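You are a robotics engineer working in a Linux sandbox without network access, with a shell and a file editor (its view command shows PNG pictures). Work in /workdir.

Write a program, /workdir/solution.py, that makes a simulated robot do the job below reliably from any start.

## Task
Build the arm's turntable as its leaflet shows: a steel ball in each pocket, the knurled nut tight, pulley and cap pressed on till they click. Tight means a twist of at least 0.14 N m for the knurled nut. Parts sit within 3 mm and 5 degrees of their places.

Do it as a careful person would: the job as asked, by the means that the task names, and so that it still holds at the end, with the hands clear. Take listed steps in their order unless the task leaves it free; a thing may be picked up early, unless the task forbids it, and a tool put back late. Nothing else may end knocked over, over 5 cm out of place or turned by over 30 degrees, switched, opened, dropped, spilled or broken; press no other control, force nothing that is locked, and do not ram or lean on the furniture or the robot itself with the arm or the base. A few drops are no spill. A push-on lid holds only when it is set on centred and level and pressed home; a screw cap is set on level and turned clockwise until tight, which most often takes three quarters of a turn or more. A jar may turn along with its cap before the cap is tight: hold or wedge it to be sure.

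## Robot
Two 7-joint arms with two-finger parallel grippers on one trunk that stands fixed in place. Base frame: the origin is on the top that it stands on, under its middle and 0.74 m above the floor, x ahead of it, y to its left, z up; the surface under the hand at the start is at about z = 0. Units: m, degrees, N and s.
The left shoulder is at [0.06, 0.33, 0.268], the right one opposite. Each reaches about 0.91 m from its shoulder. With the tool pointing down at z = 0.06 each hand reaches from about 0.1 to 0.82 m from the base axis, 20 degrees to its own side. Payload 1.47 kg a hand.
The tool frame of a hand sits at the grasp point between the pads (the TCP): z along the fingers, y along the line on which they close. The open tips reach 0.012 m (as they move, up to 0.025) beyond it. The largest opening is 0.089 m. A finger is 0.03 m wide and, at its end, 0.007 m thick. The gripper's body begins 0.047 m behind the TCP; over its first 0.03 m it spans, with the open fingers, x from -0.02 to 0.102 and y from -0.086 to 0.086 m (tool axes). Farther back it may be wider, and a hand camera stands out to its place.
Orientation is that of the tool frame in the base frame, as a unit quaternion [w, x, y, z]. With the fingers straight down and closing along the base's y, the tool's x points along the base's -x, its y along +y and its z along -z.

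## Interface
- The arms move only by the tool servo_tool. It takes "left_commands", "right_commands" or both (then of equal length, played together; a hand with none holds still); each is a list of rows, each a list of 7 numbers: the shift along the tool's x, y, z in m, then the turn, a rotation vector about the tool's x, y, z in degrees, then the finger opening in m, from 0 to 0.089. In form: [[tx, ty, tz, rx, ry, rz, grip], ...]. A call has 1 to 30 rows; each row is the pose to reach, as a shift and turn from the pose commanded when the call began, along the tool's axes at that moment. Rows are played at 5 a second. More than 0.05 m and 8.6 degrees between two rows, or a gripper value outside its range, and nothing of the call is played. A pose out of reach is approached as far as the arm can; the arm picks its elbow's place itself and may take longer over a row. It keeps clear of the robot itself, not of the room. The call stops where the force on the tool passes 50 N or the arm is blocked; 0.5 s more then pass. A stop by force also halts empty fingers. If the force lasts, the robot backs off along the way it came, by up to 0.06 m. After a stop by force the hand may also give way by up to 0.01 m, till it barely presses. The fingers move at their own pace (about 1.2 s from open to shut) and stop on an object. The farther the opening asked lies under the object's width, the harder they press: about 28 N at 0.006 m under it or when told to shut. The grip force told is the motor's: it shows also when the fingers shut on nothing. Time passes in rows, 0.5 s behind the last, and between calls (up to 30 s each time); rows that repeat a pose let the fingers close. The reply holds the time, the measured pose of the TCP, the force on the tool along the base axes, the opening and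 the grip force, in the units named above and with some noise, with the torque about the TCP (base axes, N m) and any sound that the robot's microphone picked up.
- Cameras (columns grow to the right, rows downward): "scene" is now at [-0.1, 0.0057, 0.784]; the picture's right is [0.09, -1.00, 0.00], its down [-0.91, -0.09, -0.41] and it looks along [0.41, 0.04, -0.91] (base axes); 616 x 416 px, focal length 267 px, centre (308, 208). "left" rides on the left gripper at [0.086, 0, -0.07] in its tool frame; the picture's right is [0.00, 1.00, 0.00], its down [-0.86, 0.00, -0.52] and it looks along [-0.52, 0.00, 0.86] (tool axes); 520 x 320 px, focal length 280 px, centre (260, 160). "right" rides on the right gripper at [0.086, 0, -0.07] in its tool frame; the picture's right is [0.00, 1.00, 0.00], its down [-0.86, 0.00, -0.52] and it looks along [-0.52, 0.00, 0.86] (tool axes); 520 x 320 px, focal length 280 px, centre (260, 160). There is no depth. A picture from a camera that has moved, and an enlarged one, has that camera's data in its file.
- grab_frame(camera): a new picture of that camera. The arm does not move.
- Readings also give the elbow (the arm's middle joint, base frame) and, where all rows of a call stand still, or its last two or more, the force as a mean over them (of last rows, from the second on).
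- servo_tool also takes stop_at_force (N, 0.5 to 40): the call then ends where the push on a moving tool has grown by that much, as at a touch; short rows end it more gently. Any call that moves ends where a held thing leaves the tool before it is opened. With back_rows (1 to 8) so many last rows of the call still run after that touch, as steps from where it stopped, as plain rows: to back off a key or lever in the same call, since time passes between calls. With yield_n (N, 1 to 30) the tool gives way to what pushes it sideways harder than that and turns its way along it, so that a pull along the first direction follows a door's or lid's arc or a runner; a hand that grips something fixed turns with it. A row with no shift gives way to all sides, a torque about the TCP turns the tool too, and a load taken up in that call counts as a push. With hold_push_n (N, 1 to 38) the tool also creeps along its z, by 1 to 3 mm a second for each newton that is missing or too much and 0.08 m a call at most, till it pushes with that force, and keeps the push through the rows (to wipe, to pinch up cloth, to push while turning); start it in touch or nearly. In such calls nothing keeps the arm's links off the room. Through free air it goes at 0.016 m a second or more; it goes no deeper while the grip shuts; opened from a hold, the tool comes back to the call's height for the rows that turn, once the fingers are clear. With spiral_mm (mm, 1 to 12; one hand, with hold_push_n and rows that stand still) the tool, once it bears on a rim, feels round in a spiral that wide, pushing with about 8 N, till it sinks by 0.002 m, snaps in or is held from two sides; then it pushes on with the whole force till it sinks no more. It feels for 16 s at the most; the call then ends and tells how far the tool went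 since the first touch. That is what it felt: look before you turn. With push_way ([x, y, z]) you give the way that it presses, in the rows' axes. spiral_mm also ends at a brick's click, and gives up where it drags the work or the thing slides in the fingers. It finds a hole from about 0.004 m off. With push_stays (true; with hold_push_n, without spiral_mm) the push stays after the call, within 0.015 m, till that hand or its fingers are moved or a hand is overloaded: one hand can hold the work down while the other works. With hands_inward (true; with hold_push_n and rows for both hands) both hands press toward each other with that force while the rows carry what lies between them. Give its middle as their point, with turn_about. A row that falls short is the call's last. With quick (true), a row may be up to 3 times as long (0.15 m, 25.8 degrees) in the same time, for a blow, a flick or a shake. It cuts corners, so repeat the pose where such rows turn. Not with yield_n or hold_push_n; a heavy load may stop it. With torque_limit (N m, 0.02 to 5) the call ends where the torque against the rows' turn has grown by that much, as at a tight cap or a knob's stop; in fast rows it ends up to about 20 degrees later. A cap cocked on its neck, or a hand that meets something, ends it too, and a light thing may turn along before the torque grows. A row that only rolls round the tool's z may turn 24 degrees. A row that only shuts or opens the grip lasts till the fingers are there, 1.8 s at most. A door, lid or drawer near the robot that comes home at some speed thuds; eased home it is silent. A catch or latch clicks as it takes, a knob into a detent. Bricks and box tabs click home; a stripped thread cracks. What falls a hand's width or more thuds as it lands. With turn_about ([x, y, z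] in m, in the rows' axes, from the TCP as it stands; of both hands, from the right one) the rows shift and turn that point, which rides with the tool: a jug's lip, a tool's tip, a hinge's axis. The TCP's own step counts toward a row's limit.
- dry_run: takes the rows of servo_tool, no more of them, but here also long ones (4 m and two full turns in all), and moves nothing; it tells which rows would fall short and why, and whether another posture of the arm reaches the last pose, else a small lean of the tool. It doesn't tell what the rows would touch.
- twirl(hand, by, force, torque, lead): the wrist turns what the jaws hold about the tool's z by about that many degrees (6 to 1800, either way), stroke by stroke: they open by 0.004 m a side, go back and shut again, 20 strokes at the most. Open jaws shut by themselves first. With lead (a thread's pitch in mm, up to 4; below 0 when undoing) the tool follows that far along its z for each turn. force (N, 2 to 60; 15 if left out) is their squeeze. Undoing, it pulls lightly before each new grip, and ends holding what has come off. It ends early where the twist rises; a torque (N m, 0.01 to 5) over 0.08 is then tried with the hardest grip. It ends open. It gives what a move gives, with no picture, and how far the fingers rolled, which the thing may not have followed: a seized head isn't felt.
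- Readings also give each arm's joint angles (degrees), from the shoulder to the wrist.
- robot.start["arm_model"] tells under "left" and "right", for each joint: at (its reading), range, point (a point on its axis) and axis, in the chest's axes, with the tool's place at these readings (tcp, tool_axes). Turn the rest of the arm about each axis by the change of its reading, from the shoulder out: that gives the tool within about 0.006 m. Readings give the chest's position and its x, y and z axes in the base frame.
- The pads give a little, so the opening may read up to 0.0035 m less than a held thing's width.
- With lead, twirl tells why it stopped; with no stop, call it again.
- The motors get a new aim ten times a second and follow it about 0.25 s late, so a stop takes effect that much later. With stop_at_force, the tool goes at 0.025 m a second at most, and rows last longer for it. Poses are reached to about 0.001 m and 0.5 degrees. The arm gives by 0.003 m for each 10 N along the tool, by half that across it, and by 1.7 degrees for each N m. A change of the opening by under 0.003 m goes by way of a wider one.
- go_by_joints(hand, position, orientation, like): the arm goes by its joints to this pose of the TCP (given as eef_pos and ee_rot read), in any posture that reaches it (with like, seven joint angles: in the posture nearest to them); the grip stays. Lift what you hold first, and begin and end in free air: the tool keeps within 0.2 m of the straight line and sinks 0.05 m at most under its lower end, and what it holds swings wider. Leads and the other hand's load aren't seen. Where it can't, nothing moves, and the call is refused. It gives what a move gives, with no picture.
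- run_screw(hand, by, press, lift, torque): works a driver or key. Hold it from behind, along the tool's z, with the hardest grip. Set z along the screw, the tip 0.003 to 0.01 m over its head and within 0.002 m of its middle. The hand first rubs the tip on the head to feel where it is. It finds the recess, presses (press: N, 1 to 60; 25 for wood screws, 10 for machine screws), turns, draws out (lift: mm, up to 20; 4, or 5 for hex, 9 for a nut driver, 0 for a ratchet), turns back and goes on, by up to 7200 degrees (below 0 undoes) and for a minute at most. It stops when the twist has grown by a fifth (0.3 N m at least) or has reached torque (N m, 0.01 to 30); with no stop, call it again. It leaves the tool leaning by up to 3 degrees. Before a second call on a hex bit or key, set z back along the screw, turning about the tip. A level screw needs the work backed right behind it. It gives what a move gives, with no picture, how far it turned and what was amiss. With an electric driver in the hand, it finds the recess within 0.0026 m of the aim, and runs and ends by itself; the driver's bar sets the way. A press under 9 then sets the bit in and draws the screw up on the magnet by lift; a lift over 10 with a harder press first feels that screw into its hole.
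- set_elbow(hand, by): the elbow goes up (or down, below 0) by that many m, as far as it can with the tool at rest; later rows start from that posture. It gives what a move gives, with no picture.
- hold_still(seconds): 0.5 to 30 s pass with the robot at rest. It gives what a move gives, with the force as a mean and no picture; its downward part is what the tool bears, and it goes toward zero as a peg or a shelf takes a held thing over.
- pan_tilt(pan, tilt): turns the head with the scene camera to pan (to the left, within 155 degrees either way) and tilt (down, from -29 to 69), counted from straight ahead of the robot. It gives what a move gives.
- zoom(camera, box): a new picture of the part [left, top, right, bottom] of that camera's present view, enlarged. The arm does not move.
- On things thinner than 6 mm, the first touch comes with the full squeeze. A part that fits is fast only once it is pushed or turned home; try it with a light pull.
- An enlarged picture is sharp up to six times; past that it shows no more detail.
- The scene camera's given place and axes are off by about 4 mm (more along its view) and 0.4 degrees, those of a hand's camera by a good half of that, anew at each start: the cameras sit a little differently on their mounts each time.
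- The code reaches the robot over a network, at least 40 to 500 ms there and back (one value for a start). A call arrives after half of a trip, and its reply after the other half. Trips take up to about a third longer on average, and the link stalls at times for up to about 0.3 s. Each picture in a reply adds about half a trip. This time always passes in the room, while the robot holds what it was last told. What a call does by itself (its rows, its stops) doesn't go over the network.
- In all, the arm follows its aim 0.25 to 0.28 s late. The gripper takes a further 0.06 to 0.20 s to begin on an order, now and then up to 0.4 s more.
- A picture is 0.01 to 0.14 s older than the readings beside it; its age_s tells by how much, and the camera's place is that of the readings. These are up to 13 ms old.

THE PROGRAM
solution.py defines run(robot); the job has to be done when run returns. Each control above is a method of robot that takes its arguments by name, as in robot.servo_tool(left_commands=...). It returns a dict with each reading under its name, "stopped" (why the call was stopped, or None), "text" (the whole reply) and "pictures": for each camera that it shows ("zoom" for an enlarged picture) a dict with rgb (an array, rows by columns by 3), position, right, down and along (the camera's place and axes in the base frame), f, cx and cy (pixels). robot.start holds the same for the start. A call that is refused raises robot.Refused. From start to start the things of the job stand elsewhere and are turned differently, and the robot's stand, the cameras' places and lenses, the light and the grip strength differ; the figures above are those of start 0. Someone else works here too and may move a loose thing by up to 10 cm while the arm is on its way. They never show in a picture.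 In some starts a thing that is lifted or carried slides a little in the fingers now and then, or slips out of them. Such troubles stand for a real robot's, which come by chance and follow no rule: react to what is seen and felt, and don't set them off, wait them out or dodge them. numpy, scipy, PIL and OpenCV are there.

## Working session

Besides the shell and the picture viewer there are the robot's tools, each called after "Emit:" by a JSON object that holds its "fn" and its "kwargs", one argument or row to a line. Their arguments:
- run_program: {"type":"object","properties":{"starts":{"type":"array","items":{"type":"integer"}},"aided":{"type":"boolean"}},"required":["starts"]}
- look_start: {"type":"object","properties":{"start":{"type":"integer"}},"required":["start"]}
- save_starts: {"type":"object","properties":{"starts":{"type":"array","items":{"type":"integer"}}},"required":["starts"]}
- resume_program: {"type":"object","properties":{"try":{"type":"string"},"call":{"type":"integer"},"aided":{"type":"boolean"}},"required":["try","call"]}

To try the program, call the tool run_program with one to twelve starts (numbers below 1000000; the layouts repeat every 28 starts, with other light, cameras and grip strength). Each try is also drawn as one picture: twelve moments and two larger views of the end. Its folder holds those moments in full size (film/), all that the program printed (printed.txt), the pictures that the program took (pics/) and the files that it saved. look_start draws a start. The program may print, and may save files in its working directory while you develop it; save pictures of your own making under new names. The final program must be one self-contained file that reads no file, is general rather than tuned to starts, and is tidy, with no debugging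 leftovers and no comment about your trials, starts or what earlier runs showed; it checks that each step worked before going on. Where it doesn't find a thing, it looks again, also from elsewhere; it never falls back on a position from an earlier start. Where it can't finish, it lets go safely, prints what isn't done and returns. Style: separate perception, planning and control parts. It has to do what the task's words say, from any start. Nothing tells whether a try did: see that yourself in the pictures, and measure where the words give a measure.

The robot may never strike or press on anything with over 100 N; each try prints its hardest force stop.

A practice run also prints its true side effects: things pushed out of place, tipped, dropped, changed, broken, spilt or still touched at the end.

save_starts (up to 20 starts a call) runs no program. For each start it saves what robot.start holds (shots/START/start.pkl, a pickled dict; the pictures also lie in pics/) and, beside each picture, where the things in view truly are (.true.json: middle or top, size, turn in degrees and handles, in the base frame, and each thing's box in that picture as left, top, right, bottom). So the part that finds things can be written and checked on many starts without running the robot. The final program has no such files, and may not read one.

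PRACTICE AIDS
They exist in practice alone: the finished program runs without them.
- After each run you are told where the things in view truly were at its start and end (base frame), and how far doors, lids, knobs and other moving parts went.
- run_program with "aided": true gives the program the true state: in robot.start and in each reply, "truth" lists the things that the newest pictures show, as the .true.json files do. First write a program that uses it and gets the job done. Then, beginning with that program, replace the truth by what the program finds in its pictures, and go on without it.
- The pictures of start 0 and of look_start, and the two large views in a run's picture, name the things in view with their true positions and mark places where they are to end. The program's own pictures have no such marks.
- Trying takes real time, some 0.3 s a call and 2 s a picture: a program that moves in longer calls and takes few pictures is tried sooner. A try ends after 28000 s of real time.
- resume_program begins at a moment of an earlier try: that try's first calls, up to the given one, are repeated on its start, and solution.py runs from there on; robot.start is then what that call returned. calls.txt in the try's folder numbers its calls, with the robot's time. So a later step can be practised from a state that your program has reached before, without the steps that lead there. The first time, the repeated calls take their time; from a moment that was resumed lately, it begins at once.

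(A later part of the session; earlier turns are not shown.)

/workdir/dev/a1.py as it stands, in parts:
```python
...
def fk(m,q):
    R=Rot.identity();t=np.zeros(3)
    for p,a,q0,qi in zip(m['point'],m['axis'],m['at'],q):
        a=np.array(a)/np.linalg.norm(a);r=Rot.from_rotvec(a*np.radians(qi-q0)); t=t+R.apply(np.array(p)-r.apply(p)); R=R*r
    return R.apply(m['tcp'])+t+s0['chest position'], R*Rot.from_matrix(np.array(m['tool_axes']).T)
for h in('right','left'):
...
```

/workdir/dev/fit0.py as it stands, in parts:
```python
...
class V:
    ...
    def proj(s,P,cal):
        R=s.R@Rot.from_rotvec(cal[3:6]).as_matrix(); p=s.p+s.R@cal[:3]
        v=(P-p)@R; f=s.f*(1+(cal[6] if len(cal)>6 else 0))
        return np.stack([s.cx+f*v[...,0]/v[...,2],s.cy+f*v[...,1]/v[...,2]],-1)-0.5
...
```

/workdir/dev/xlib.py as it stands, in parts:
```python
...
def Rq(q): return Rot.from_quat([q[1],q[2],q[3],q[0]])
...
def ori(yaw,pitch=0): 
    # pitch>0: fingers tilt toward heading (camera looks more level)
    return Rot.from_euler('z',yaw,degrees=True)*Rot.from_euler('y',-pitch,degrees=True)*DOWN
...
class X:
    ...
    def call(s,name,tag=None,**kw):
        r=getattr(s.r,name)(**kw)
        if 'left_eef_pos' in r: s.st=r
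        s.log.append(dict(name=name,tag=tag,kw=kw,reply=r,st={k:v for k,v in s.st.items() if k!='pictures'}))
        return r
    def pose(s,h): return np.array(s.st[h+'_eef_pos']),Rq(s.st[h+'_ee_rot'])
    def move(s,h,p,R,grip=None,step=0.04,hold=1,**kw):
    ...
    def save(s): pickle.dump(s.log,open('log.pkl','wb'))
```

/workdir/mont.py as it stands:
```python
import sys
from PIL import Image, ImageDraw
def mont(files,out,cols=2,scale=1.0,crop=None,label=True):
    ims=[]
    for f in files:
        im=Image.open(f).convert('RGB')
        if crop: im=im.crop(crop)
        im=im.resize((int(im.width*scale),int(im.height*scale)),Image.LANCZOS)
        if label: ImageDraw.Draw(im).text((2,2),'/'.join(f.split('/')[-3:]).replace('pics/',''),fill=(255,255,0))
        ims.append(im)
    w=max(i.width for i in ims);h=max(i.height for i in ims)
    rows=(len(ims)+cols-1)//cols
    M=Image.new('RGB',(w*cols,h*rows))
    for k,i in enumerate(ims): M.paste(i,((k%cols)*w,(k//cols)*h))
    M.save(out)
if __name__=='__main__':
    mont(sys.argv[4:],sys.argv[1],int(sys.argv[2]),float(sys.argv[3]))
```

```bash
cd /workdir; cat > dev/a3.py <<'E'
import sys; sys.path.insert(0,'dev')
from fit0 import *
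from PIL import Image,ImageDraw
L=pickle.load(open('runs/004_start0/log.pkl','rb'))
cal=np.load('dev/cal0.npy')[5:]
B=np.array([-0.001,-0.0006,-0.0012])
parts=dict(spacer=(0.387,-0.289),nut=(0.411,-0.235),washer=(0.289,-0.147),bearing=(0.439,-0.005),cap=(0.397,0.101),pulley=(0.344,0.167),spindle=(0.225,0.032),cage=(0.209,0.224),platter=(0.378,0.309))
def side(v,c,half,z0,z1,res=1e-4,cal=cal,B=B):
    c=np.array(c)+B[:2]; d=c-v.p[:2];d/=np.linalg.norm(d);t=np.array([d[1],-d[0]])
    X,Z=np.meshgrid(np.arange(-half,half,res),np.arange(z1,z0,-res))
    P=np.stack([c[0]+X*t[0],c[1]+X*t[1],Z+B[2]],-1);u=v.proj(P,cal).astype(np.float32)
    im=Image.fromarray(cv2.remap(v.rgb,u[...,0],u[...,1],cv2.INTER_CUBIC));dr=ImageDraw.Draw(im,'RGBA')
    for z in np.arange(np.ceil(z0*200)/200,z1,.005): y=(z1-z)/res;dr.line([0,y,im.width,y],fill=(0,255,255,90));dr.text((0,y-10),'%d'%round(z*1000),fill=(255,255,255))
    for x in np.arange(np.ceil(-half*200)/200,half,.005): y=(x+half)/res;dr.line([y,0,y,im.height],fill=(0,255,255,90));dr.text((y,0),'%d'%round(x*1000),fill=(255,255,255))
    return im
vs={}
for l in L:
    if l['tag']: vs.setdefault(l['tag'],[]).append(V(l))
ims=[side(vs[n+'_side'][0],parts[n],h,-0.012,0.036) for n,h in(('spacer',.014),('nut',.02),('washer',.018),('bearing',.02),('cap',.014),('pulley',.033))]
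ims+=[side(vs['spindle'][0],parts['spindle'],.02,.048,.096),side(vs['spindle'][1],parts['spindle'],.022,.008,.056)]
ims+=[side(vs[n][3],parts[n],.028,-0.006,.042,cal=np.zeros(6),B=np.zeros(3)) for n in('cage','platter')]
M=Image.new('RGB',(2000,1450));x=y=0
for i in ims:
    if x+i.width>2000: x=0;y+=482
    M.paste(i,(x,y));x+=i.width+2
M.crop((0,0,2000,y+482)).save('m.png')
E
python3 dev/a3.py
```

```text
(no output)
```

View /workdir/m.png

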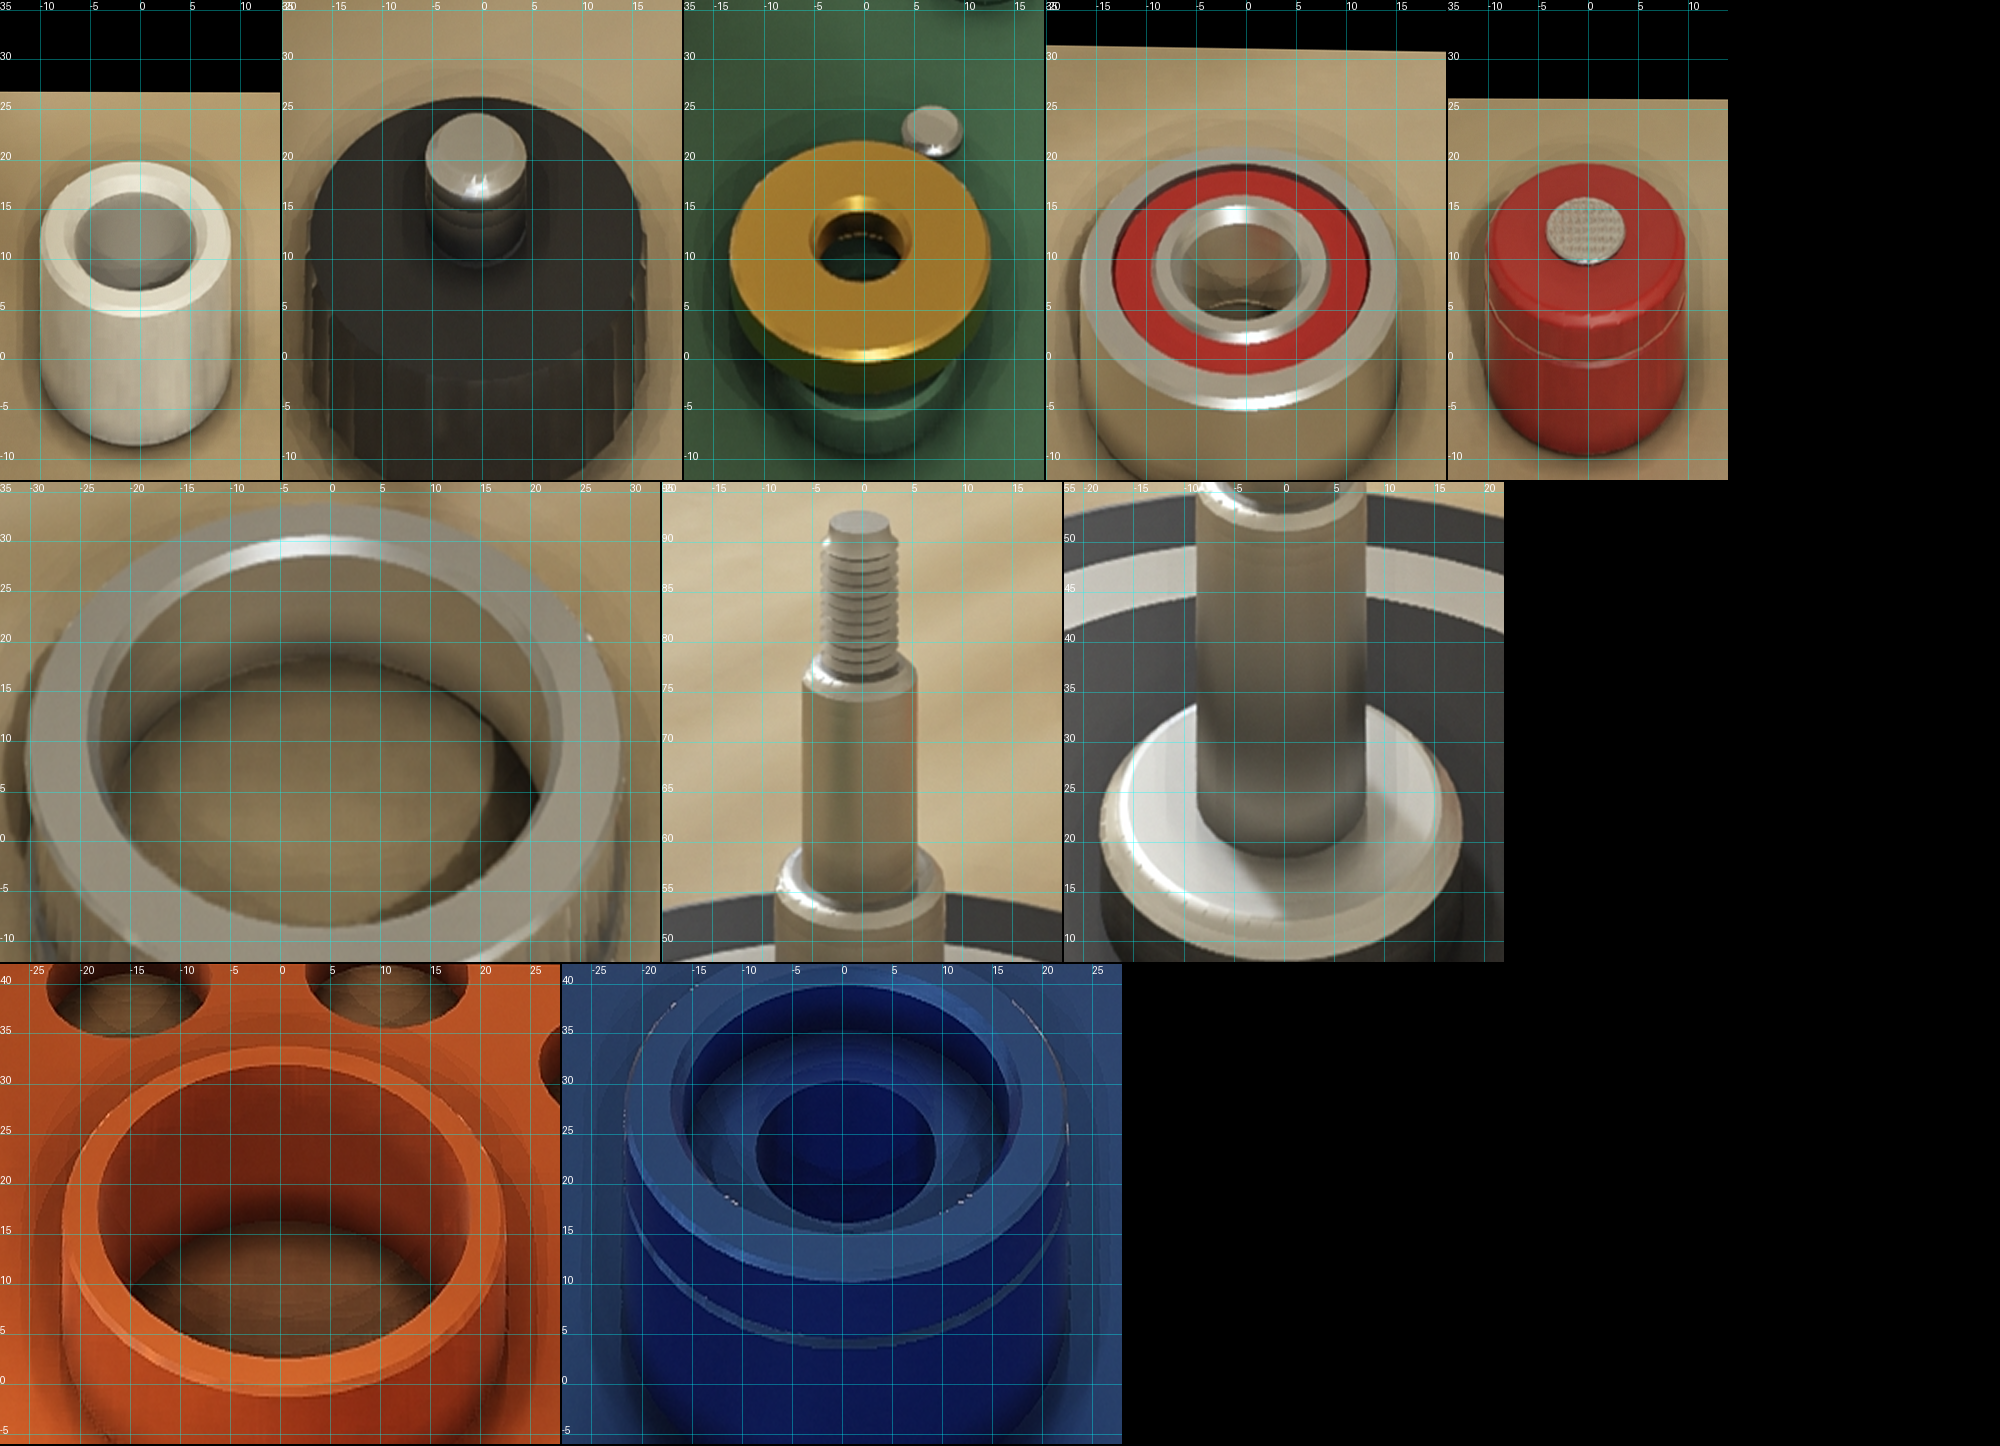

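```bash
cd /workdir
cat > dev/kin.py <<'E'
def rotation(axis, angle):
    """Rotation matrices about unit axes (..., 3) by angles (...) in radians."""
    axis, angle = np.asarray(axis, float), np.asarray(angle, float)
    x, y, z = np.moveaxis(axis, -1, 0)
    o = np.zeros_like(x)
    k = np.stack([np.stack([o, -z, y], -1), np.stack([z, o, -x], -1), np.stack([-y, x, o], -1)], -2)
    return np.eye(3) + np.sin(angle)[..., None, None] * k + (1 - np.cos(angle))[..., None, None] * (k @ k)


def unit(v):
    v = np.asarray(v, float)
    return v / np.maximum(np.linalg.norm(v, axis=-1, keepdims=True), 1e-12)


def dot(a, b):
    return np.sum(a * b, -1)


def turned(matrix, v):
    return np.sum(matrix * np.asarray(v)[..., None, :], -1)


def angle_about(axis, a, b):
    """The turn about an axis that brings direction a round to direction b."""
    return np.arctan2(dot(axis, np.cross(a, b)), dot(a, b) - dot(axis, a) * dot(axis, b))


class Kinematics:
    """Forward and closed-form inverse kinematics of one arm; angles in radians."""

    def __init__(self, model, chest):
        self.axes = unit(model['axis'])
        self.points = np.array(model['point']) + chest
        self.tcp = np.array(model['tcp']) + chest
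        self.tool = Rotation.from_matrix(np.array(model['tool_axes']).T).as_matrix()
        self.low, self.high = np.radians(model['range']).T
        turns, shifts = self.links(-np.radians(model['at']))
        self.axes = turned(turns, self.axes)
        self.points = turned(turns, self.points) + shifts
        self.tcp, self.tool = turns[6] @ self.tcp + shifts[6], turns[6] @ self.tool
        self.shoulder = self.points[1]

    def links(self, q):
        """Turn (..., 7, 3, 3) and shift (..., 7, 3) of each link from its zero place."""
        turn, shift, turns, shifts = np.eye(3), np.zeros(3), [], []
        for i in range(7):
            joint = rotation(self.axes[i], q[..., i])
            shift = shift + turned(turn, self.points[i] - joint @ self.points[i])
            turn = turn @ joint
            turns.append(turn)
            shifts.append(shift)
        return np.stack(turns, -3), np.stack(shifts, -2)

    def forward(self, q):
        turns, shifts = self.links(q)
        return turns[..., 6, :, :] @ self.tcp + shifts[..., 6, :], turns[..., 6, :, :] @ self.tool

    def inverse(self, position, axes, step=4.0):
        """All postures (n, 7) that reach a pose, sampled along the last joint."""
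        a, shoulder, elbow, wrist = self.axes, self.shoulder, self.points[3], self.points[4]
        q7 = np.tile(np.arange(self.low[6], self.high[6], np.radians(step)), 4)
        swing_side = np.repeat([1, -1, 1, -1], len(q7) // 4)
        lift_side = np.repeat([1, 1, -1, -1], len(q7) // 4)
        hand = axes @ self.tool.T
        link6 = hand @ rotation(a[6], -q7)
        reach = position + hand @ (self.points[6] - self.tcp) + link6 @ (wrist - self.points[6]) - shoulder
        upper, fore = shoulder - elbow, wrist - elbow
        bend = (upper @ upper + fore @ fore - dot(reach, reach)) / (2 * np.linalg.norm(upper) * np.linalg.norm(fore))
        folded = angle_about(a[3], fore, upper) % (2 * np.pi)
        q4 = folded - np.arccos(np.clip(bend, -1, 1))
        joint4 = rotation(a[3], q4)
        line, straight = unit(reach), unit(joint4 @ fore - upper)
        pivot = unit(np.cross(straight, line))
        aim = rotation(pivot, angle_about(pivot, straight, line))
        axis5, axis6 = turned(aim, joint4 @ a[4]), link6 @ a[5]
        fixed = dot(line, axis5) * dot(line, axis6)
        cosine, sine = dot(axis5, axis6) - fixed, dot(np.cross(line, axis5), axis6)
        lean = -fixed / np.maximum(np.hypot(cosine, sine), 1e-9)
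        link3 = rotation(line, np.arctan2(sine, cosine) + swing_side * np.arccos(np.clip(lean, -1, 1))) @ aim
        axis2 = unit(np.cross(a[0], link3 @ a[2])) * lift_side[:, None]
        q1 = angle_about(a[0], a[1], axis2)
        link1 = rotation(a[0], q1)
        q2 = angle_about(axis2, link1 @ a[2], link3 @ a[2])
        q3 = angle_about(link3 @ a[2], axis2, link3 @ a[1])
        link4 = link3 @ joint4
        q5 = angle_about(link4 @ a[4], link4 @ a[5], axis6)
        q6 = angle_about(axis6, link4 @ a[4], link6 @ a[4])
        q = np.stack([q1, q2, q3, q4, q5, q6, q7], -1)
        return q[(abs(bend) < 1) & (abs(lean) < 1) & np.all((q > self.low) & (q < self.high), -1)]
E
cat > dev/a4.py <<'E'
import numpy as np,pickle,time
from scipy.spatial.transform import Rotation
exec(open('dev/kin.py').read()); exec(open('dev/xlib.py').read())
np.set_printoptions(precision=4,suppress=True,linewidth=160)
s=pickle.load(open('shots/0/start.pkl','rb'))
for h in('right','left'):
    k=Kinematics(s['arm_model'][h],np.array(s['chest position']))
    print(k.axes,k.points,k.tcp,k.tool)
    t=time.time();q=k.inverse(np.array(s[h+'_eef_pos']),Rq(s[h+'_ee_rot']).as_matrix());print(time.time()-t,len(q))
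    p,R=k.forward(q);print(abs(p-s[h+'_eef_pos']).max(),abs(R-Rq(s[h+'_ee_rot']).as_matrix()).max())
    print(np.degrees(q[abs(np.degrees(q)-s[h+'_joint angles']).sum(1).argmin()]),s[h+'_joint angles'])
np.set_printoptions(precision=0)
k=Kinematics(s['arm_model']['right'],np.array(s['chest position']))
for r in(0.1,0.15,0.2,0.25):
    q=k.inverse(np.array([0.06+r,-0.33,0.028]),ori(-90).as_matrix(),8)
    print(r);print(np.degrees(q[(q[:,1]<0.3)&(abs(q[:,0])<2.2)])[:14])
E
python3 dev/a4.py
```

```text
[[ 0.      0.      1.    ]
 [-0.      1.      0.    ]
 [ 0.0001 -0.      1.    ]
 [-0.0001  1.      0.    ]
 [ 0.0001 -0.      1.    ]
 [-0.0001  1.      0.0001]
 [ 0.0002 -0.0001  1.    ]] [[ 0.0601 -0.33    0.2682]
 [ 0.0601 -0.33    0.2682]
 [ 0.0601 -0.33    0.5613]
 [ 0.1126 -0.33    0.5612]
 [ 0.0351 -0.33    0.9038]
 [ 0.0351 -0.33    0.9038]
 [-0.0409 -0.33    1.0008]] [-0.0409 -0.3301  1.1506] [[-1.      0.0001  0.0002]
 [-0.0001 -1.     -0.0001]
 [ 0.0002 -0.0001  1.    ]]
0.0053517818450927734 97
5.501006787184126e-05 9.021490043950952e-05
[  54.6924  -14.5097  -15.0255  117.1529   -3.8237   76.8995 -139.    ] [45.4, -14.1, -6.9, 117.1, -1.7, 76.8, -140.9]
[[ 0.      0.     -1.    ]
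 [-0.0001  1.      0.    ]
 [-0.      0.     -1.    ]
 [-0.      1.     -0.    ]
 [-0.0001  0.     -1.    ]
 [-0.0001  1.     -0.    ]
 [-0.0002  0.0001 -1.    ]] [[ 0.0601  0.33    0.2682]
 [ 0.0601  0.33    0.2682]
 [ 0.0601  0.33    0.5613]
 [ 0.1126  0.33    0.5612]
 [ 0.0351  0.33    0.9037]
 [ 0.0351  0.33    0.9037]
 [-0.0408  0.3299  1.0006]] [-0.0407  0.3299  1.1504] [[-1.      0.0002  0.0002]
 [-0.0002 -1.     -0.0001]
 [ 0.0002 -0.0001  1.    ]]
0.004271745681762695 109
4.238466498857063e-05 7.295667186044164e-05
[  86.7757  -35.9444  -50.2437  120.2675  -26.9268   85.1852 -135.    ] [84.6, -34.5, -49.1, 120.4, -25.5, 84.4, -136.3]
0.1
[[ -80.  -37.   51.  181. -128.  -36.    9.]
 [ -74.  -32.   47.  179. -134.  -32.   17.]
 [ -68.  -28.   43.  178. -140.  -29.   25.]
 [ -61.  -24.   39.  177. -145.  -27.   33.]
 [ -55.  -22.   35.  176. -150.  -25.   41.]
 [ -47.  -19.   31.  175. -155.  -24.   49.]
 [ -40.  -18.   26.  174. -160.  -23.   57.]
 [ -31.  -16.   21.  174. -165.  -22.   65.]
 [ -22.  -15.   15.  173. -170.  -22.   73.]
 [ -12.  -15.    8.  173. -175.  -22.   81.]
 [  19.  -15.  -13.  173.  171.  -22.  105.]
 [  29.  -16.  -19.  174.  166.  -22.  113.]
 [  37.  -17.  -25.  174.  161.  -23.  121.]
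 [  45.  -19.  -30.  175.  156.  -24.  129.]]
0.15
[[ 103.   17. -119.  167. -145.  -26.   41.]
 [ 108.   14. -121.  166. -151.  -24.   49.]
 [ 114.   11. -125.  165. -157.  -23.   57.]
 [ 122.    9. -130.  164. -162.  -23.   65.]
 [-124.    8.  132.  164.  164.  -22.  113.]
 [-116.   10.  126.  165.  158.  -23.  121.]
 [-109.   13.  122.  165.  152.  -24.  129.]
 [-104.   16.  119.  166.  146.  -25.  137.]
 [-101.  -74.   83.  176.  -98.  -75.   -7.]
 [ -96.  -49.   75.  174. -110.  -50.    1.]
 [ -92.  -37.   70.  172. -118.  -40.    9.]
 [ -88.  -30.   67.  171. -126.  -34.   17.]
 [ -85.  -24.   65.  169. -132.  -30.   25.]
 [ -81.  -20.   63.  168. -139.  -28.   33.]]
0.2
[[  75.   14.  -86.  156. -148.  -27.   49.]
 [  72.   11.  -81.  155. -154.  -25.   57.]
 [  67.    8.  -74.  154. -160.  -25.   65.]
 [  58.    6.  -63.  154. -167.  -24.   73.]
 [  41.    4.  -44.  154. -173.  -24.   81.]
 [ -34.    4.   36.  153.  175.  -24.   97.]
 [ -55.    5.   60.  154.  168.  -24.  105.]
 [ -65.    8.   72.  154.  162.  -24.  113.]
 [ -71.   10.   80.  155.  156.  -25.  121.]
 [ -74.   13.   85.  156.  149.  -26.  129.]
 [ -76.   17.   89.  157.  143.  -28.  137.]
 [-105.  -68.   86.  165.  -99.  -70.    1.]
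 [-103.  -45.   84.  163. -111.  -49.    9.]
 [-102.  -34.   84.  162. -119.  -40.   17.]]
0.25
[[  48.   16.  -56.  145. -152.  -29.   57.]
 [  39.   14.  -46.  144. -159.  -28.   65.]
 [  29.   12.  -33.  144. -166.  -27.   73.]
 [  16.   11.  -19.  143. -172.  -27.   81.]
 [ -13.   11.   15.  143.  174.  -27.   97.]
 [ -26.   12.   30.  144.  167.  -27.  105.]
 [ -37.   13.   43.  144.  160.  -28.  113.]
 [ -46.   15.   54.  145.  153.  -28.  121.]
 [ -68. -113.   90.  166.   96.  112. -143.]
 [-110.  -63.   90.  154. -102.  -65.    9.]
 [-111.  -44.   94.  152. -113.  -49.   17.]
 [-114.  -34.   97.  151. -122.  -41.   25.]
 [-117.  -27.  102.  149. -130.  -36.   33.]
 [-121.  -22.  108.  148. -138.  -33.   41.]]
```

```bash
cd /workdir; cat > dev/e3.py <<'E'
def run(robot):
    x=X(robot)
    h='right'
    k=Kinematics(robot.start['arm_model'][h],np.array(robot.start['chest position']))
    def go(p,R,like=None):
        q=R.as_quat(); t0=x.st['t']
        try:
            kw={} if like is None else dict(like=[float(v) for v in like])
            r=x.call('go_by_joints',hand=h,position=[float(v) for v in p],orientation=[q[3],q[0],q[1],q[2]],**kw)
            x.cmd[h]=(np.array(p,float),R)
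            print('GO',p,'dt',round(r['t']-t0,1),np.round((x.pose(h)[0]-p)*1000,1),r[h+'_joint angles'],None if like is None else np.round(like),r['stopped'],r['text'].split('head pan')[1][20:])
        except robot.Refused as e: print('REFUSED',p,e)
    def dry(p,R):
        p0,R0=x.cmd[h]
        d=R0.inv().apply(np.array(p)-p0); r=(R0.inv()*R).as_rotvec(degrees=True)
        a=robot.dry_run(**{h+'_commands':[[*map(float,d),*map(float,r),0.03]]})
        print('DRY',np.round(p,3),a['text'][:420])
        return a
    def best(p,R,flip):
        q=np.degrees(k.inverse(np.array(p),R.as_matrix(),2)); q=q[((q[:,5]<0)==flip)&(abs(q[:,0])<120)]
        return q[(abs(q[:,2])+0.3*abs(q[:,0])+3*np.maximum(0,abs(q[:,4])-160)).argmin()]
    try:
        x.move(h,x.pose(h)[0],x.pose(h)[1],grip=0.03,hold=4)
        x.move('left',[0.3,0.45,0.35],ori(0))
        p=[0.35,-0.5,0.22];R=ori(-90);go(p,R,best(p,R,False))
        print(dry([0.35,-0.5,0.03],R).keys())
        for r in(0.25,0.2,0.17,0.14,0.11): dry([0.06+r,-0.33,0.03],R)
        for r in(0.14,0.1):
          for t in(10,20,30): dry([0.06+r,-0.33,0.03],Rot.from_euler('y',t,degrees=True)*R)
        p=[0.26,-0.33,0.14];go(p,R,best(p,R,True))
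        x.call('grab_frame',camera='scene')
        for r in(0.2,0.17,0.14,0.12,0.11,0.1): dry([0.06+r,-0.33,0.03],R)
        p=[0.06+.14,-0.33,0.1];go(p,R,best(p,R,True))
        x.call('grab_frame',camera='scene')
        p=[0.06+.11,-0.33,0.1];go(p,R,best(p,R,True))
        p=[0.35,-0.2,0.22];R=ori(-200);go(p,R,best(p,R,False))
        p=[0.35,-0.2,0.22];R=ori(0);go(p,R,best(p,R,False))
        p=[0.35,-0.1,0.22];R=ori(0);go(p,R)
        p=[0.35,-0.1,0.18];R=ori(0);go(p,R)
        p=[0.35,-0.1,0.178];R=ori(0);go(p,R)
        r=x.call('pan_tilt',pan=-20,tilt=60);print(r['t'],r['head pan, tilt'],list(r['pictures']))
        x.call('grab_frame',camera='scene')
    finally: x.save()
E
(echo 'from scipy.spatial.transform import Rotation'; cat dev/xlib.py dev/kin.py dev/e3.py) > solution.py
```

```text
(no output)
```

Emit:
{"fn": "run_program", "kwargs": {
  "starts": [11]
}}

```text
start 11: the program ran to its end; ended at 36 s after 33 calls; force stops 0; side effects: none; picture: runs/006_start11/film.png
truly, at the start (base frame, m): turntable base middle [0.363, -0.437, 0.046], turned -86.0 degrees; ball cage middle [0.135, -0.175, 0.009], turned -62.0 degrees; steel ball middle [0.256, -0.408, 0.01], turned 10.0 degrees; steel ball middle [0.453, -0.561, 0.01], turned -132.0 degrees; steel ball middle [0.119, -0.671, 0.01], turned -44.0 degrees; steel ball middle [0.153, -0.714, 0.01], turned -123.0 degrees; steel ball middle [0.424, -0.604, 0.01], turned -104.0 degrees; steel ball middle [0.382, -0.299, 0.01], turned 128.0 degrees; steel ball middle [0.218, -0.507, 0.01], turned 90.0 degrees; steel ball middle [0.262, -0.766, 0.01], turned -23.0 degrees; steel ball middle [0.491, -0.667, 0.01], turned 151.0 degrees; steel ball middle [0.13, -0.402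, 0.01], turned 111.0 degrees; platter middle [0.469, -0.165, 0.014], turned -18.0 degrees; sealed bearing middle [0.541, -0.306, 0.005], turned 101.0 degrees; nylon spacer middle [0.338, -0.322, 0.007], turned 173.0 degrees; brass washer middle [0.292, -0.601, 0.01], turned -116.0 degrees
truly, at the end (base frame, m): turntable base middle [0.363, -0.437, 0.046], turned -86.0 degrees; ball cage middle [0.135, -0.175, 0.009], turned -62.0 degrees; steel ball middle [0.256, -0.408, 0.01], turned 10.0 degrees; steel ball middle [0.382, -0.299, 0.01], turned 128.0 degrees; platter middle [0.469, -0.165, 0.014], turned -18.0 degrees; sealed bearing middle [0.541, -0.306, 0.005], turned 101.0 degrees; nylon spacer middle [0.338, -0.322, 0.007], turned 173.0 degrees; brass washer middle [0.292, -0.601, 0.01], turned -116.0 degrees; toothed pulley middle [0.501, -0.384, 0.007], turned -167.0 degrees; knurled nut middle [0.372, -0.745, 0.011], turned 90.0 degrees; blue fuse middle [0.366, -0.045, 0.019], turned -90.0 degrees; red fuse middle [0.308, -0.045, 0.019], turned -90.0 degrees; yellow fuse middle [0.25, -0.045, 0.019], turned -90.0 degrees; thumb nut middle [0.448, -0.045, 0.007], turned -90.0 degrees; terminal block middle [0.32, 0.02, 0.011], turned -90.0 degrees; terminal block middle [0.392, 0.02, 0.011], turned -90.0 degrees
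 [ 0.2  -0.33  0.03] every row is in reach
DRY [ 0.16 -0.33  0.03] right hand would fall short: row 1 (row 1: the arm would meet the robot's body; short by 0.052 m and 1.0 degrees; no clear posture reaches the last pose from here)
DRY [ 0.16 -0.33  0.03] right hand would fall short: row 1 (row 1: the arm would meet the robot's body; short by 0.04 m and 2.0 degrees; no clear posture reaches the last pose from here)
DRY [ 0.16 -0.33  0.03] right hand would fall short: row 1 (row 1: the arm would meet the robot's body; short by 0.031 m and 3.0 degrees; no clear posture reaches the last pose from here)
GO [0.26, -0.33, 0.14] dt 7.4 [-0.2 -0.1 -0.4] [50.7, -21.6, -39.8, 149.4, 161.8, -49.2, 115.0] [ 53. -23. -41. 150. 160. -50. 117.] None ]
DRY [ 0.26 -0.33  0.03] every row is in reach
DRY [ 0.23 -0.33  0.03] every row is in reach
DRY [ 0.2  -0.33  0.03] right hand would fall short: row 1 (row 1: the arm would meet the robot's body; short by 0.018 m and 0.0 degrees; no clear posture reaches the last pose from here; it does with the tool turned by [0.0, 15.0, 0.0] degrees about the base axes)
DRY [ 0.18 -0.33  0.03] right hand would fall short: row 1 (row 1: the arm would meet the robot's body; short by 0.033 m and 0.0 degrees; no clear posture reaches the last pose from here; it does with the tool turned by [0.0, 30.0, 0.0] degrees about the base axes)
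DRY [ 0.17 -0.33  0.03] right hand would fall short: row 1 (row 1: the arm would meet the robot's body; short by 0.046 m and 0.0 degrees; no clear posture reaches the last pose from here)
DRY [ 0.16 -0.33  0.03] right hand would fall short: row 1 (row 1: the arm would meet the robot's body; short by 0.059 m and 0.0 degrees; no clear posture reaches the last pose from here)
REFUSED [0.2, -0.33, 0.1] it found no way there; nothing moved
REFUSED [0.16999999999999998, -0.33, 0.1] it found no way there; nothing moved
GO [0.35, -0.2, 0.22] dt 6.1 [ 0.   0.2 -0.5] [22.7, -29.8, 1.2, 146.0, 0.8, 63.7, 43.8] [ 22. -30.   2. 146.   1.  64.  43.] None ]
GO [0.35, -0.2, 0.22] dt 4.8 [ 0.1  0.  -0.3] [21.3, -29.8, 2.4, 146.0, 1.5, 63.8, -157.1] [  22.  -30.    2.  146.    1.   64. -157.] None ]
GO [0.35, -0.1, 0.22] dt 2.0 [-0.3 -0.5  0.2] [41.2, -18.8, -2.7, 137.3, -0.8, 61.5, -140.8] None None ]
GO [0.35, -0.1, 0.18] dt 1.7 [-0.3  0.5 -0.4] [50.1, -16.1, -11.2, 141.6, -3.6, 54.2, -138.4] None None ]
GO [0.35, -0.1, 0.178] dt 0.9 [0.  0.6 0.7] [50.1, -15.9, -11.3, 141.7, -3.6, 54.0, -138.5] None None ]
35.4 [-20.1, 60.0] []
```

```bash
cd /workdir; cat runs/006_start11/printed.txt | cut -c1-480
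```

```text
right t 2.6 -> [ 0.0682 -0.7305  0.3345] err [0. 0. 0.] 0.0 [0.4, -0.7, -0.4] 0.0294 None
left t 6.1 -> [0.3  0.45 0.35] err [0.9 0.6 0.1] 0.11 [0.0, 0.1, -0.2] 0.089 None
GO [0.35, -0.5, 0.22] dt 5.0 [ 0.6  0.1 -0.1] [-28.6, -25.5, -1.5, 142.8, -0.8, 62.9, -119.7] [ -32.  -26.    1.  143.    1.   63. -121.] None ]
DRY [ 0.35 -0.5   0.03] every row is in reach
dict_keys(['stopped', 'text', 'every row is in reach', 'pictures'])
DRY [ 0.31 -0.33  0.03] every row is in reach
DRY [ 0.26 -0.33  0.03] every row is in reach
DRY [ 0.23 -0.33  0.03] right hand would fall short: row 1 (row 1: joint 4 at its end (1 is at the shoulder); short by 0.011 m and 0.0 degrees; another posture of the arm reaches the last pose)
DRY [ 0.2  -0.33  0.03] right hand would fall short: row 1 (row 1: joint 2, 4 at its end (1 is at the shoulder); short by 0.049 m and 0.0 degrees; no clear posture reaches the last pose from here; it does with the tool turned by [0.0, 15.0, 0.0] degrees about the base axes)
DRY [ 0.17 -0.33  0.03] right hand would fall short: row 1 (row 1: joint 2, 4 at its end (1 is at the shoulder); short by 0.076 m and 0.0 degrees; no clear posture reaches the last pose from here)
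DRY [ 0.2  -0.33  0.03] right hand would fall short: row 1 (row 1: the arm would meet the robot's body; short by 0.007 m and 0.0 degrees; no clear posture reaches the last pose from here; it does with the tool turned by [0.0, 15.0, 0.0] degrees about the base axes)
DRY [ 0.2  -0.33  0.03] every row is in reach
DRY [ 0.2  -0.33  0.03] every row is in reach
DRY [ 0.16 -0.33  0.03] right hand would fall short: row 1 (row 1: the arm would meet the robot's body; short by 0.052 m and 1.0 degrees; no clear posture reaches the last pose from here)
DRY [ 0.16 -0.33  0.03] right hand would fall short: row 1 (row 1: the arm would meet the robot's body; short by 0.04 m and 2.0 degrees; no clear posture reaches the last pose from here)
DRY [ 0.16 -0.33  0.03] right hand would fall short: row 1 (row 1: the arm would meet the robot's body; short by 0.031 m and 3.0 degrees; no clear posture reaches the last pose from here)
GO [0.26, -0.33, 0.14] dt 7.4 [-0.2 -0.1 -0.4] [50.7, -21.6, -39.8, 149.4, 161.8, -49.2, 115.0] [ 53. -23. -41. 150. 160. -50. 117.] None ]
DRY [ 0.26 -0.33  0.03] every row is in reach
DRY [ 0.23 -0.33  0.03] every row is in reach
DRY [ 0.2  -0.33  0.03] right hand would fall short: row 1 (row 1: the arm would meet the robot's body; short by 0.018 m and 0.0 degrees; no clear posture reaches the last pose from here; it does with the tool turned by [0.0, 15.0, 0.0] degrees about the base axes)
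DRY [ 0.18 -0.33  0.03] right hand would fall short: row 1 (row 1: the arm would meet the robot's body; short by 0.033 m and 0.0 degrees; no clear posture reaches the last pose from here; it does with the tool turned by [0.0, 30.0, 0.0] degrees about the base axes)
DRY [ 0.17 -0.33  0.03] right hand would fall short: row 1 (row 1: the arm would meet the robot's body; short by 0.046 m and 0.0 degrees; no clear posture reaches the last pose from here)
DRY [ 0.16 -0.33  0.03] right hand would fall short: row 1 (row 1: the arm would meet the robot's body; short by 0.059 m and 0.0 degrees; no clear posture reaches the last pose from here)
REFUSED [0.2, -0.33, 0.1] it found no way there; nothing moved
REFUSED [0.16999999999999998, -0.33, 0.1] it found no way there; nothing moved
GO [0.35, -0.2, 0.22] dt 6.1 [ 0.   0.2 -0.5] [22.7, -29.8, 1.2, 146.0, 0.8, 63.7, 43.8] [ 22. -30.   2. 146.   1.  64.  43.] None ]
GO [0.35, -0.2, 0.22] dt 4.8 [ 0.1  0.  -0.3] [21.3, -29.8, 2.4, 146.0, 1.5, 63.8, -157.1] [  22.  -30.    2.  146.    1.   64. -157.] None ]
GO [0.35, -0.1, 0.22] dt 2.0 [-0.3 -0.5  0.2] [41.2, -18.8, -2.7, 137.3, -0.8, 61.5, -140.8] None None ]
GO [0.35, -0.1, 0.18] dt 1.7 [-0.3  0.5 -0.4] [50.1, -16.1, -11.2, 141.6, -3.6, 54.2, -138.4] None None ]
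GO [0.35, -0.1, 0.178] dt 0.9 [0.  0.6 0.7] [50.1, -15.9, -11.3, 141.7, -3.6, 54.0, -138.5] None None ]
35.4 [-20.1, 60.0] []
```

```bash
cd /workdir; cat > dev/e4.py <<'E'
import re
def run(robot):
    x=X(robot)
    K={h:Kinematics(robot.start['arm_model'][h],np.array(robot.start['chest position'])) for h in('left','right')}
    out=[]
    def go(h,p,R,flip=False):
        q=np.degrees(K[h].inverse(np.array(p),R.as_matrix(),2)); q=q[((q[:,5]<0)==flip)&(abs(q[:,0])<130)]
        if not len(q): return False
        like=q[(abs(q[:,2])+0.3*abs(q[:,0])+3*np.maximum(0,abs(q[:,4])-160)+3*np.maximum(0,abs(q[:,6])-150)).argmin()]
        q=R.as_quat()
        try:
            x.call('go_by_joints',hand=h,position=[float(v) for v in p],orientation=[q[3],q[0],q[1],q[2]],like=[float(v) for v in like])
            x.cmd[h]=(np.array(p,float),R); return True
        except robot.Refused as e: return False
    def dry(h,poses):
        p0,R0=x.cmd[h]
        rows=[[*map(float,R0.inv().apply(np.array(p)-p0)),*map(float,(R0.inv()*R).as_rotvec(degrees=True)),0.035] for p,R in poses]
        t=robot.dry_run(**{h+'_commands':rows})['text']
        m=re.search(r'row (\d+): ([^;]*); short by ([\d.]+) m',t)
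        return (int(m[1]),m[2][-22:],float(m[3])) if m else (0,t[:20],0)
    def probe(tag,h,c,az,r0,z,R):
        d=np.array([np.cos(np.radians(az)),np.sin(np.radians(az)),0]);c=np.array([*c,z])
        a=dry(h,[(c+d*r0,R),(c+d*0.05,R)])
        out.append((tag,h,c,az,z,R.as_matrix(),a,x.st[h+'_joint angles']))
        return '%s%.3f'%('' if a[0]==2 and 'body' in a[1] else '(%d %s)'%a[:2],a[2]+0.05)
    try:
        for h in K: x.move(h,x.pose(h)[0],x.pose(h)[1],grip=0.035,hold=4)
        x.move('left',[0.3,0.55,0.35],ori(0))
        x.call('pan_tilt',pan=0,tilt=60)
        h='right';c=(0.06,-0.33)
        for yaw in(-20,-60,-90,-135,-160,-180,-200,-225,-270):
            R=ori(yaw); s=''
            if go(h,[0.33,-0.33,0.2],R,True): s+=' flip '+probe('own',h,c,0,0.25,0.028,R)
            if go(h,[0.36,-0.33,0.2],R,False):
                for t in(15,30,45): s+=' t%d '%t+probe('own',h,c,0,0.27,0.028,Rot.from_euler('y',t,degrees=True)*R)
            print('own yaw',yaw,s)
        for yaw in(-20,-60,-90,-135,-180,-225,-270):
            R=ori(yaw); s=''
            if go(h,[0.3,-0.1,0.2],R,False):
                for az,z in((0,0.028),(-30,0.028),(0,0.14)): s+=' az%d z%.2f '%(az,z)+probe('mast',h,(0,0),az,0.28,z,R)
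            print('mast yaw',yaw,s)
        x.call('pan_tilt',pan=90,tilt=60)
        for yaw in(-180,-90,-20):
            R=ori(yaw); s=''
            if go(h,[0.3,-0.1,0.2],R,False):
                for az,z in((0,0.028),(-30,0.028),(0,0.14)): s+=' az%d z%.2f '%(az,z)+probe('mast90',h,(0,0),az,0.28,z,R)
            print('mast pan90 yaw',yaw,s)
        x.call('pan_tilt',pan=0,tilt=60)
        go(h,[0.1,-0.7,0.35],ori(-170))
        h='left'
        for yaw in(0,45,90,135,180,225):
            R=ori(yaw); s=''
            if go(h,[0.3,-0.1,0.2],R,False):
                for az,z in((45,0.028),(70,0.028),(45,0.14)): s+=' az%d z%.2f '%(az,z)+probe('other',h,c,az,0.25,z,R)
            print('other yaw',yaw,s)
    finally: pickle.dump(out,open('probe.pkl','wb'))
E
(echo 'from scipy.spatial.transform import Rotation'; cat dev/xlib.py dev/kin.py dev/e4.py) > solution.py
```

```text
(no output)
```

Emit:
{"fn": "run_program", "kwargs": {
  "starts": [11]
}}

```text
start 11: the program ran to its end; ended at 148 s after 125 calls; force stops 0; side effects: none; picture: runs/007_start11/film.png
truly, at the start (base frame, m): turntable base middle [0.363, -0.437, 0.046], turned -86.0 degrees; ball cage middle [0.135, -0.175, 0.009], turned -62.0 degrees; steel ball middle [0.256, -0.408, 0.01], turned 10.0 degrees; steel ball middle [0.453, -0.561, 0.01], turned -132.0 degrees; steel ball middle [0.119, -0.671, 0.01], turned -44.0 degrees; steel ball middle [0.153, -0.714, 0.01], turned -123.0 degrees; steel ball middle [0.424, -0.604, 0.01], turned -104.0 degrees; steel ball middle [0.382, -0.299, 0.01], turned 128.0 degrees; steel ball middle [0.218, -0.507, 0.01], turned 90.0 degrees; steel ball middle [0.262, -0.766, 0.01], turned -23.0 degrees; steel ball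 middle [0.491, -0.667, 0.01], turned 151.0 degrees; steel ball middle [0.13, -0.402, 0.01], turned 111.0 degrees; platter middle [0.469, -0.165, 0.014], turned -18.0 degrees; sealed bearing middle [0.541, -0.306, 0.005], turned 101.0 degrees; nylon spacer middle [0.338, -0.322, 0.007], turned 173.0 degrees; brass washer middle [0.292, -0.601, 0.01], turned -116.0 degrees
truly, at the end (base frame, m): turntable base middle [0.363, -0.437, 0.046], turned -86.0 degrees; ball cage middle [0.135, -0.175, 0.009], turned -62.0 degrees; steel ball middle [0.256, -0.408, 0.01], turned 10.0 degrees; steel ball middle [0.119, -0.671, 0.01], turned -44.0 degrees; steel ball middle [0.153, -0.714, 0.01], turned -123.0 degrees; steel ball middle [0.382, -0.299, 0.01], turned 128.0 degrees; steel ball middle [0.13, -0.402, 0.01], turned 111.0 degrees; platter middle [0.469, -0.165, 0.014], turned -18.0 degrees; sealed bearing middle [0.541, -0.306, 0.005], turned 101.0 degrees; nylon spacer middle [0.338, -0.322, 0.007], turned 173.0 degrees; toothed pulley middle [0.501, -0.384, 0.007], turned -167.0 degrees; encoder cap middle [0.499, -0.547, 0.007], turned 96.0 degrees; red fuse middle [0.308, -0.045, 0.019], turned -90.0 degrees; yellow fuse middle [0.25, -0.045, 0.019], turned -90.0 degrees; blue fuse middle [0.366, -0.045, 0.019], turned -90.0 degrees; terminal block middle [0.32, 0.02, 0.011], turned -90.0 degrees
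left t 2.4 -> [ 0.3177 -0.0397  0.3769] err [0. 0. 0.] 0.0 [-0.1, -0.2, 0.0] 0.0347 None
right t 4.9 -> [ 0.0682 -0.7305  0.3344] err [0. 0. 0.] 0.0 [0.5, 0.3, -0.3] 0.0351 None
left t 8.9 -> [0.3  0.55 0.35] err [-1.5  0.  -0.1] 0.0 [-0.3, -0.1, -0.1] 0.0347 None
own yaw -20  flip 0.175 t15 0.147 t30 0.117 t45 0.108
own yaw -60  flip 0.174 t15 0.126 t30 0.117 t45 0.121
own yaw -90  flip 0.166 t15 0.142 t30 0.118 t45 0.119
own yaw -135  flip 0.140 t15 0.113 t30 0.113 t45 0.119
own yaw -160  flip 0.179 t15 0.113 t30 0.105 t45 0.108
own yaw -180  flip 0.147 t15 0.113 t30 0.096 t45 0.098
own yaw -200  flip 0.132 t15 0.113 t30 0.105 t45 0.108
own yaw -225  flip 0.127 t15 0.113 t30 0.113 t45 0.119
own yaw -270  flip 0.159 t15 0.142 t30 0.118 t45 0.119
mast yaw -20  az0 z0.03 0.118 az-30 z0.03 0.132 az0 z0.14 0.065
mast yaw -60  az0 z0.03 0.090 az-30 z0.03 0.077 az0 z0.14 (0 every row is in reac)0.050
mast yaw -90  az0 z0.03 0.102 az-30 z0.03 0.090 az0 z0.14 0.065
mast yaw -135  az0 z0.03 0.085 az-30 z0.03 0.098 az0 z0.14 (0 every row is in reac)0.050
mast yaw -180  az0 z0.03 0.071 az-30 z0.03 0.077 az0 z0.14 (0 every row is in reac)0.050
mast yaw -225  az0 z0.03 0.085 az-30 z0.03 0.074 az0 z0.14 (0 every row is in reac)0.050
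mast yaw -270  az0 z0.03 0.102 az-30 z0.03 0.090 az0 z0.14 0.065
mast pan90 yaw -180  az0 z0.03 0.071 az-30 z0.03 0.077 az0 z0.14 (0 every row is in reac)0.050
mast pan90 yaw -90  az0 z0.03 0.102 az-30 z0.03 0.090 az0 z0.14 0.065
mast pan90 yaw -20  az0 z0.03 0.118 az-30 z0.03 0.132 az0 z0.14 0.065
other yaw 0  az45 z0.03 (2 uld meet the other arm)0.164 az70 z0.03 0.139 az45 z0.14 (2 uld meet the other arm)0.182
other yaw 45  az45 z0.03 0.179 az70 z0.03 0.161 az45 z0.14 (2 uld meet the other arm)0.196
other yaw 90  az45 z0.03 (2 uld meet the other arm)0.166 az70 z0.03 0.168 az45 z0.14 (2 uld meet the other arm)0.193
other yaw 135  az45 z0.03 (2 uld meet the other arm)0.165 az70 z0.03 (2 uld meet the other arm)0.131 az45 z0.14 (2 uld meet the other arm)0.184
other yaw 180  az45 z0.03 (2 uld meet the other arm)0.166 az70 z0.03 0.139 az45 z0.14 (2 uld meet the other arm)0.182
other yaw 225  az45 z0.03 (2 uld meet the other arm)0.165 az70 z0.03 (2 uld meet the other arm)0.131 az45 z0.14 (2 uld meet the other arm)0.182
```

```bash
cd /workdir; cat runs/007_start11/printed.txt | cut -c1-480 | head -14
```

```text
left t 2.4 -> [ 0.3177 -0.0397  0.3769] err [0. 0. 0.] 0.0 [-0.1, -0.2, 0.0] 0.0347 None
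right t 4.9 -> [ 0.0682 -0.7305  0.3344] err [0. 0. 0.] 0.0 [0.5, 0.3, -0.3] 0.0351 None
left t 8.9 -> [0.3  0.55 0.35] err [-1.5  0.  -0.1] 0.0 [-0.3, -0.1, -0.1] 0.0347 None
own yaw -20  flip 0.175 t15 0.147 t30 0.117 t45 0.108
own yaw -60  flip 0.174 t15 0.126 t30 0.117 t45 0.121
own yaw -90  flip 0.166 t15 0.142 t30 0.118 t45 0.119
own yaw -135  flip 0.140 t15 0.113 t30 0.113 t45 0.119
own yaw -160  flip 0.179 t15 0.113 t30 0.105 t45 0.108
own yaw -180  flip 0.147 t15 0.113 t30 0.096 t45 0.098
own yaw -200  flip 0.132 t15 0.113 t30 0.105 t45 0.108
own yaw -225  flip 0.127 t15 0.113 t30 0.113 t45 0.119
own yaw -270  flip 0.159 t15 0.142 t30 0.118 t45 0.119
mast yaw -20  az0 z0.03 0.118 az-30 z0.03 0.132 az0 z0.14 0.065
mast yaw -60  az0 z0.03 0.090 az-30 z0.03 0.077 az0 z0.14 (0 every row is in reac)0.050
```

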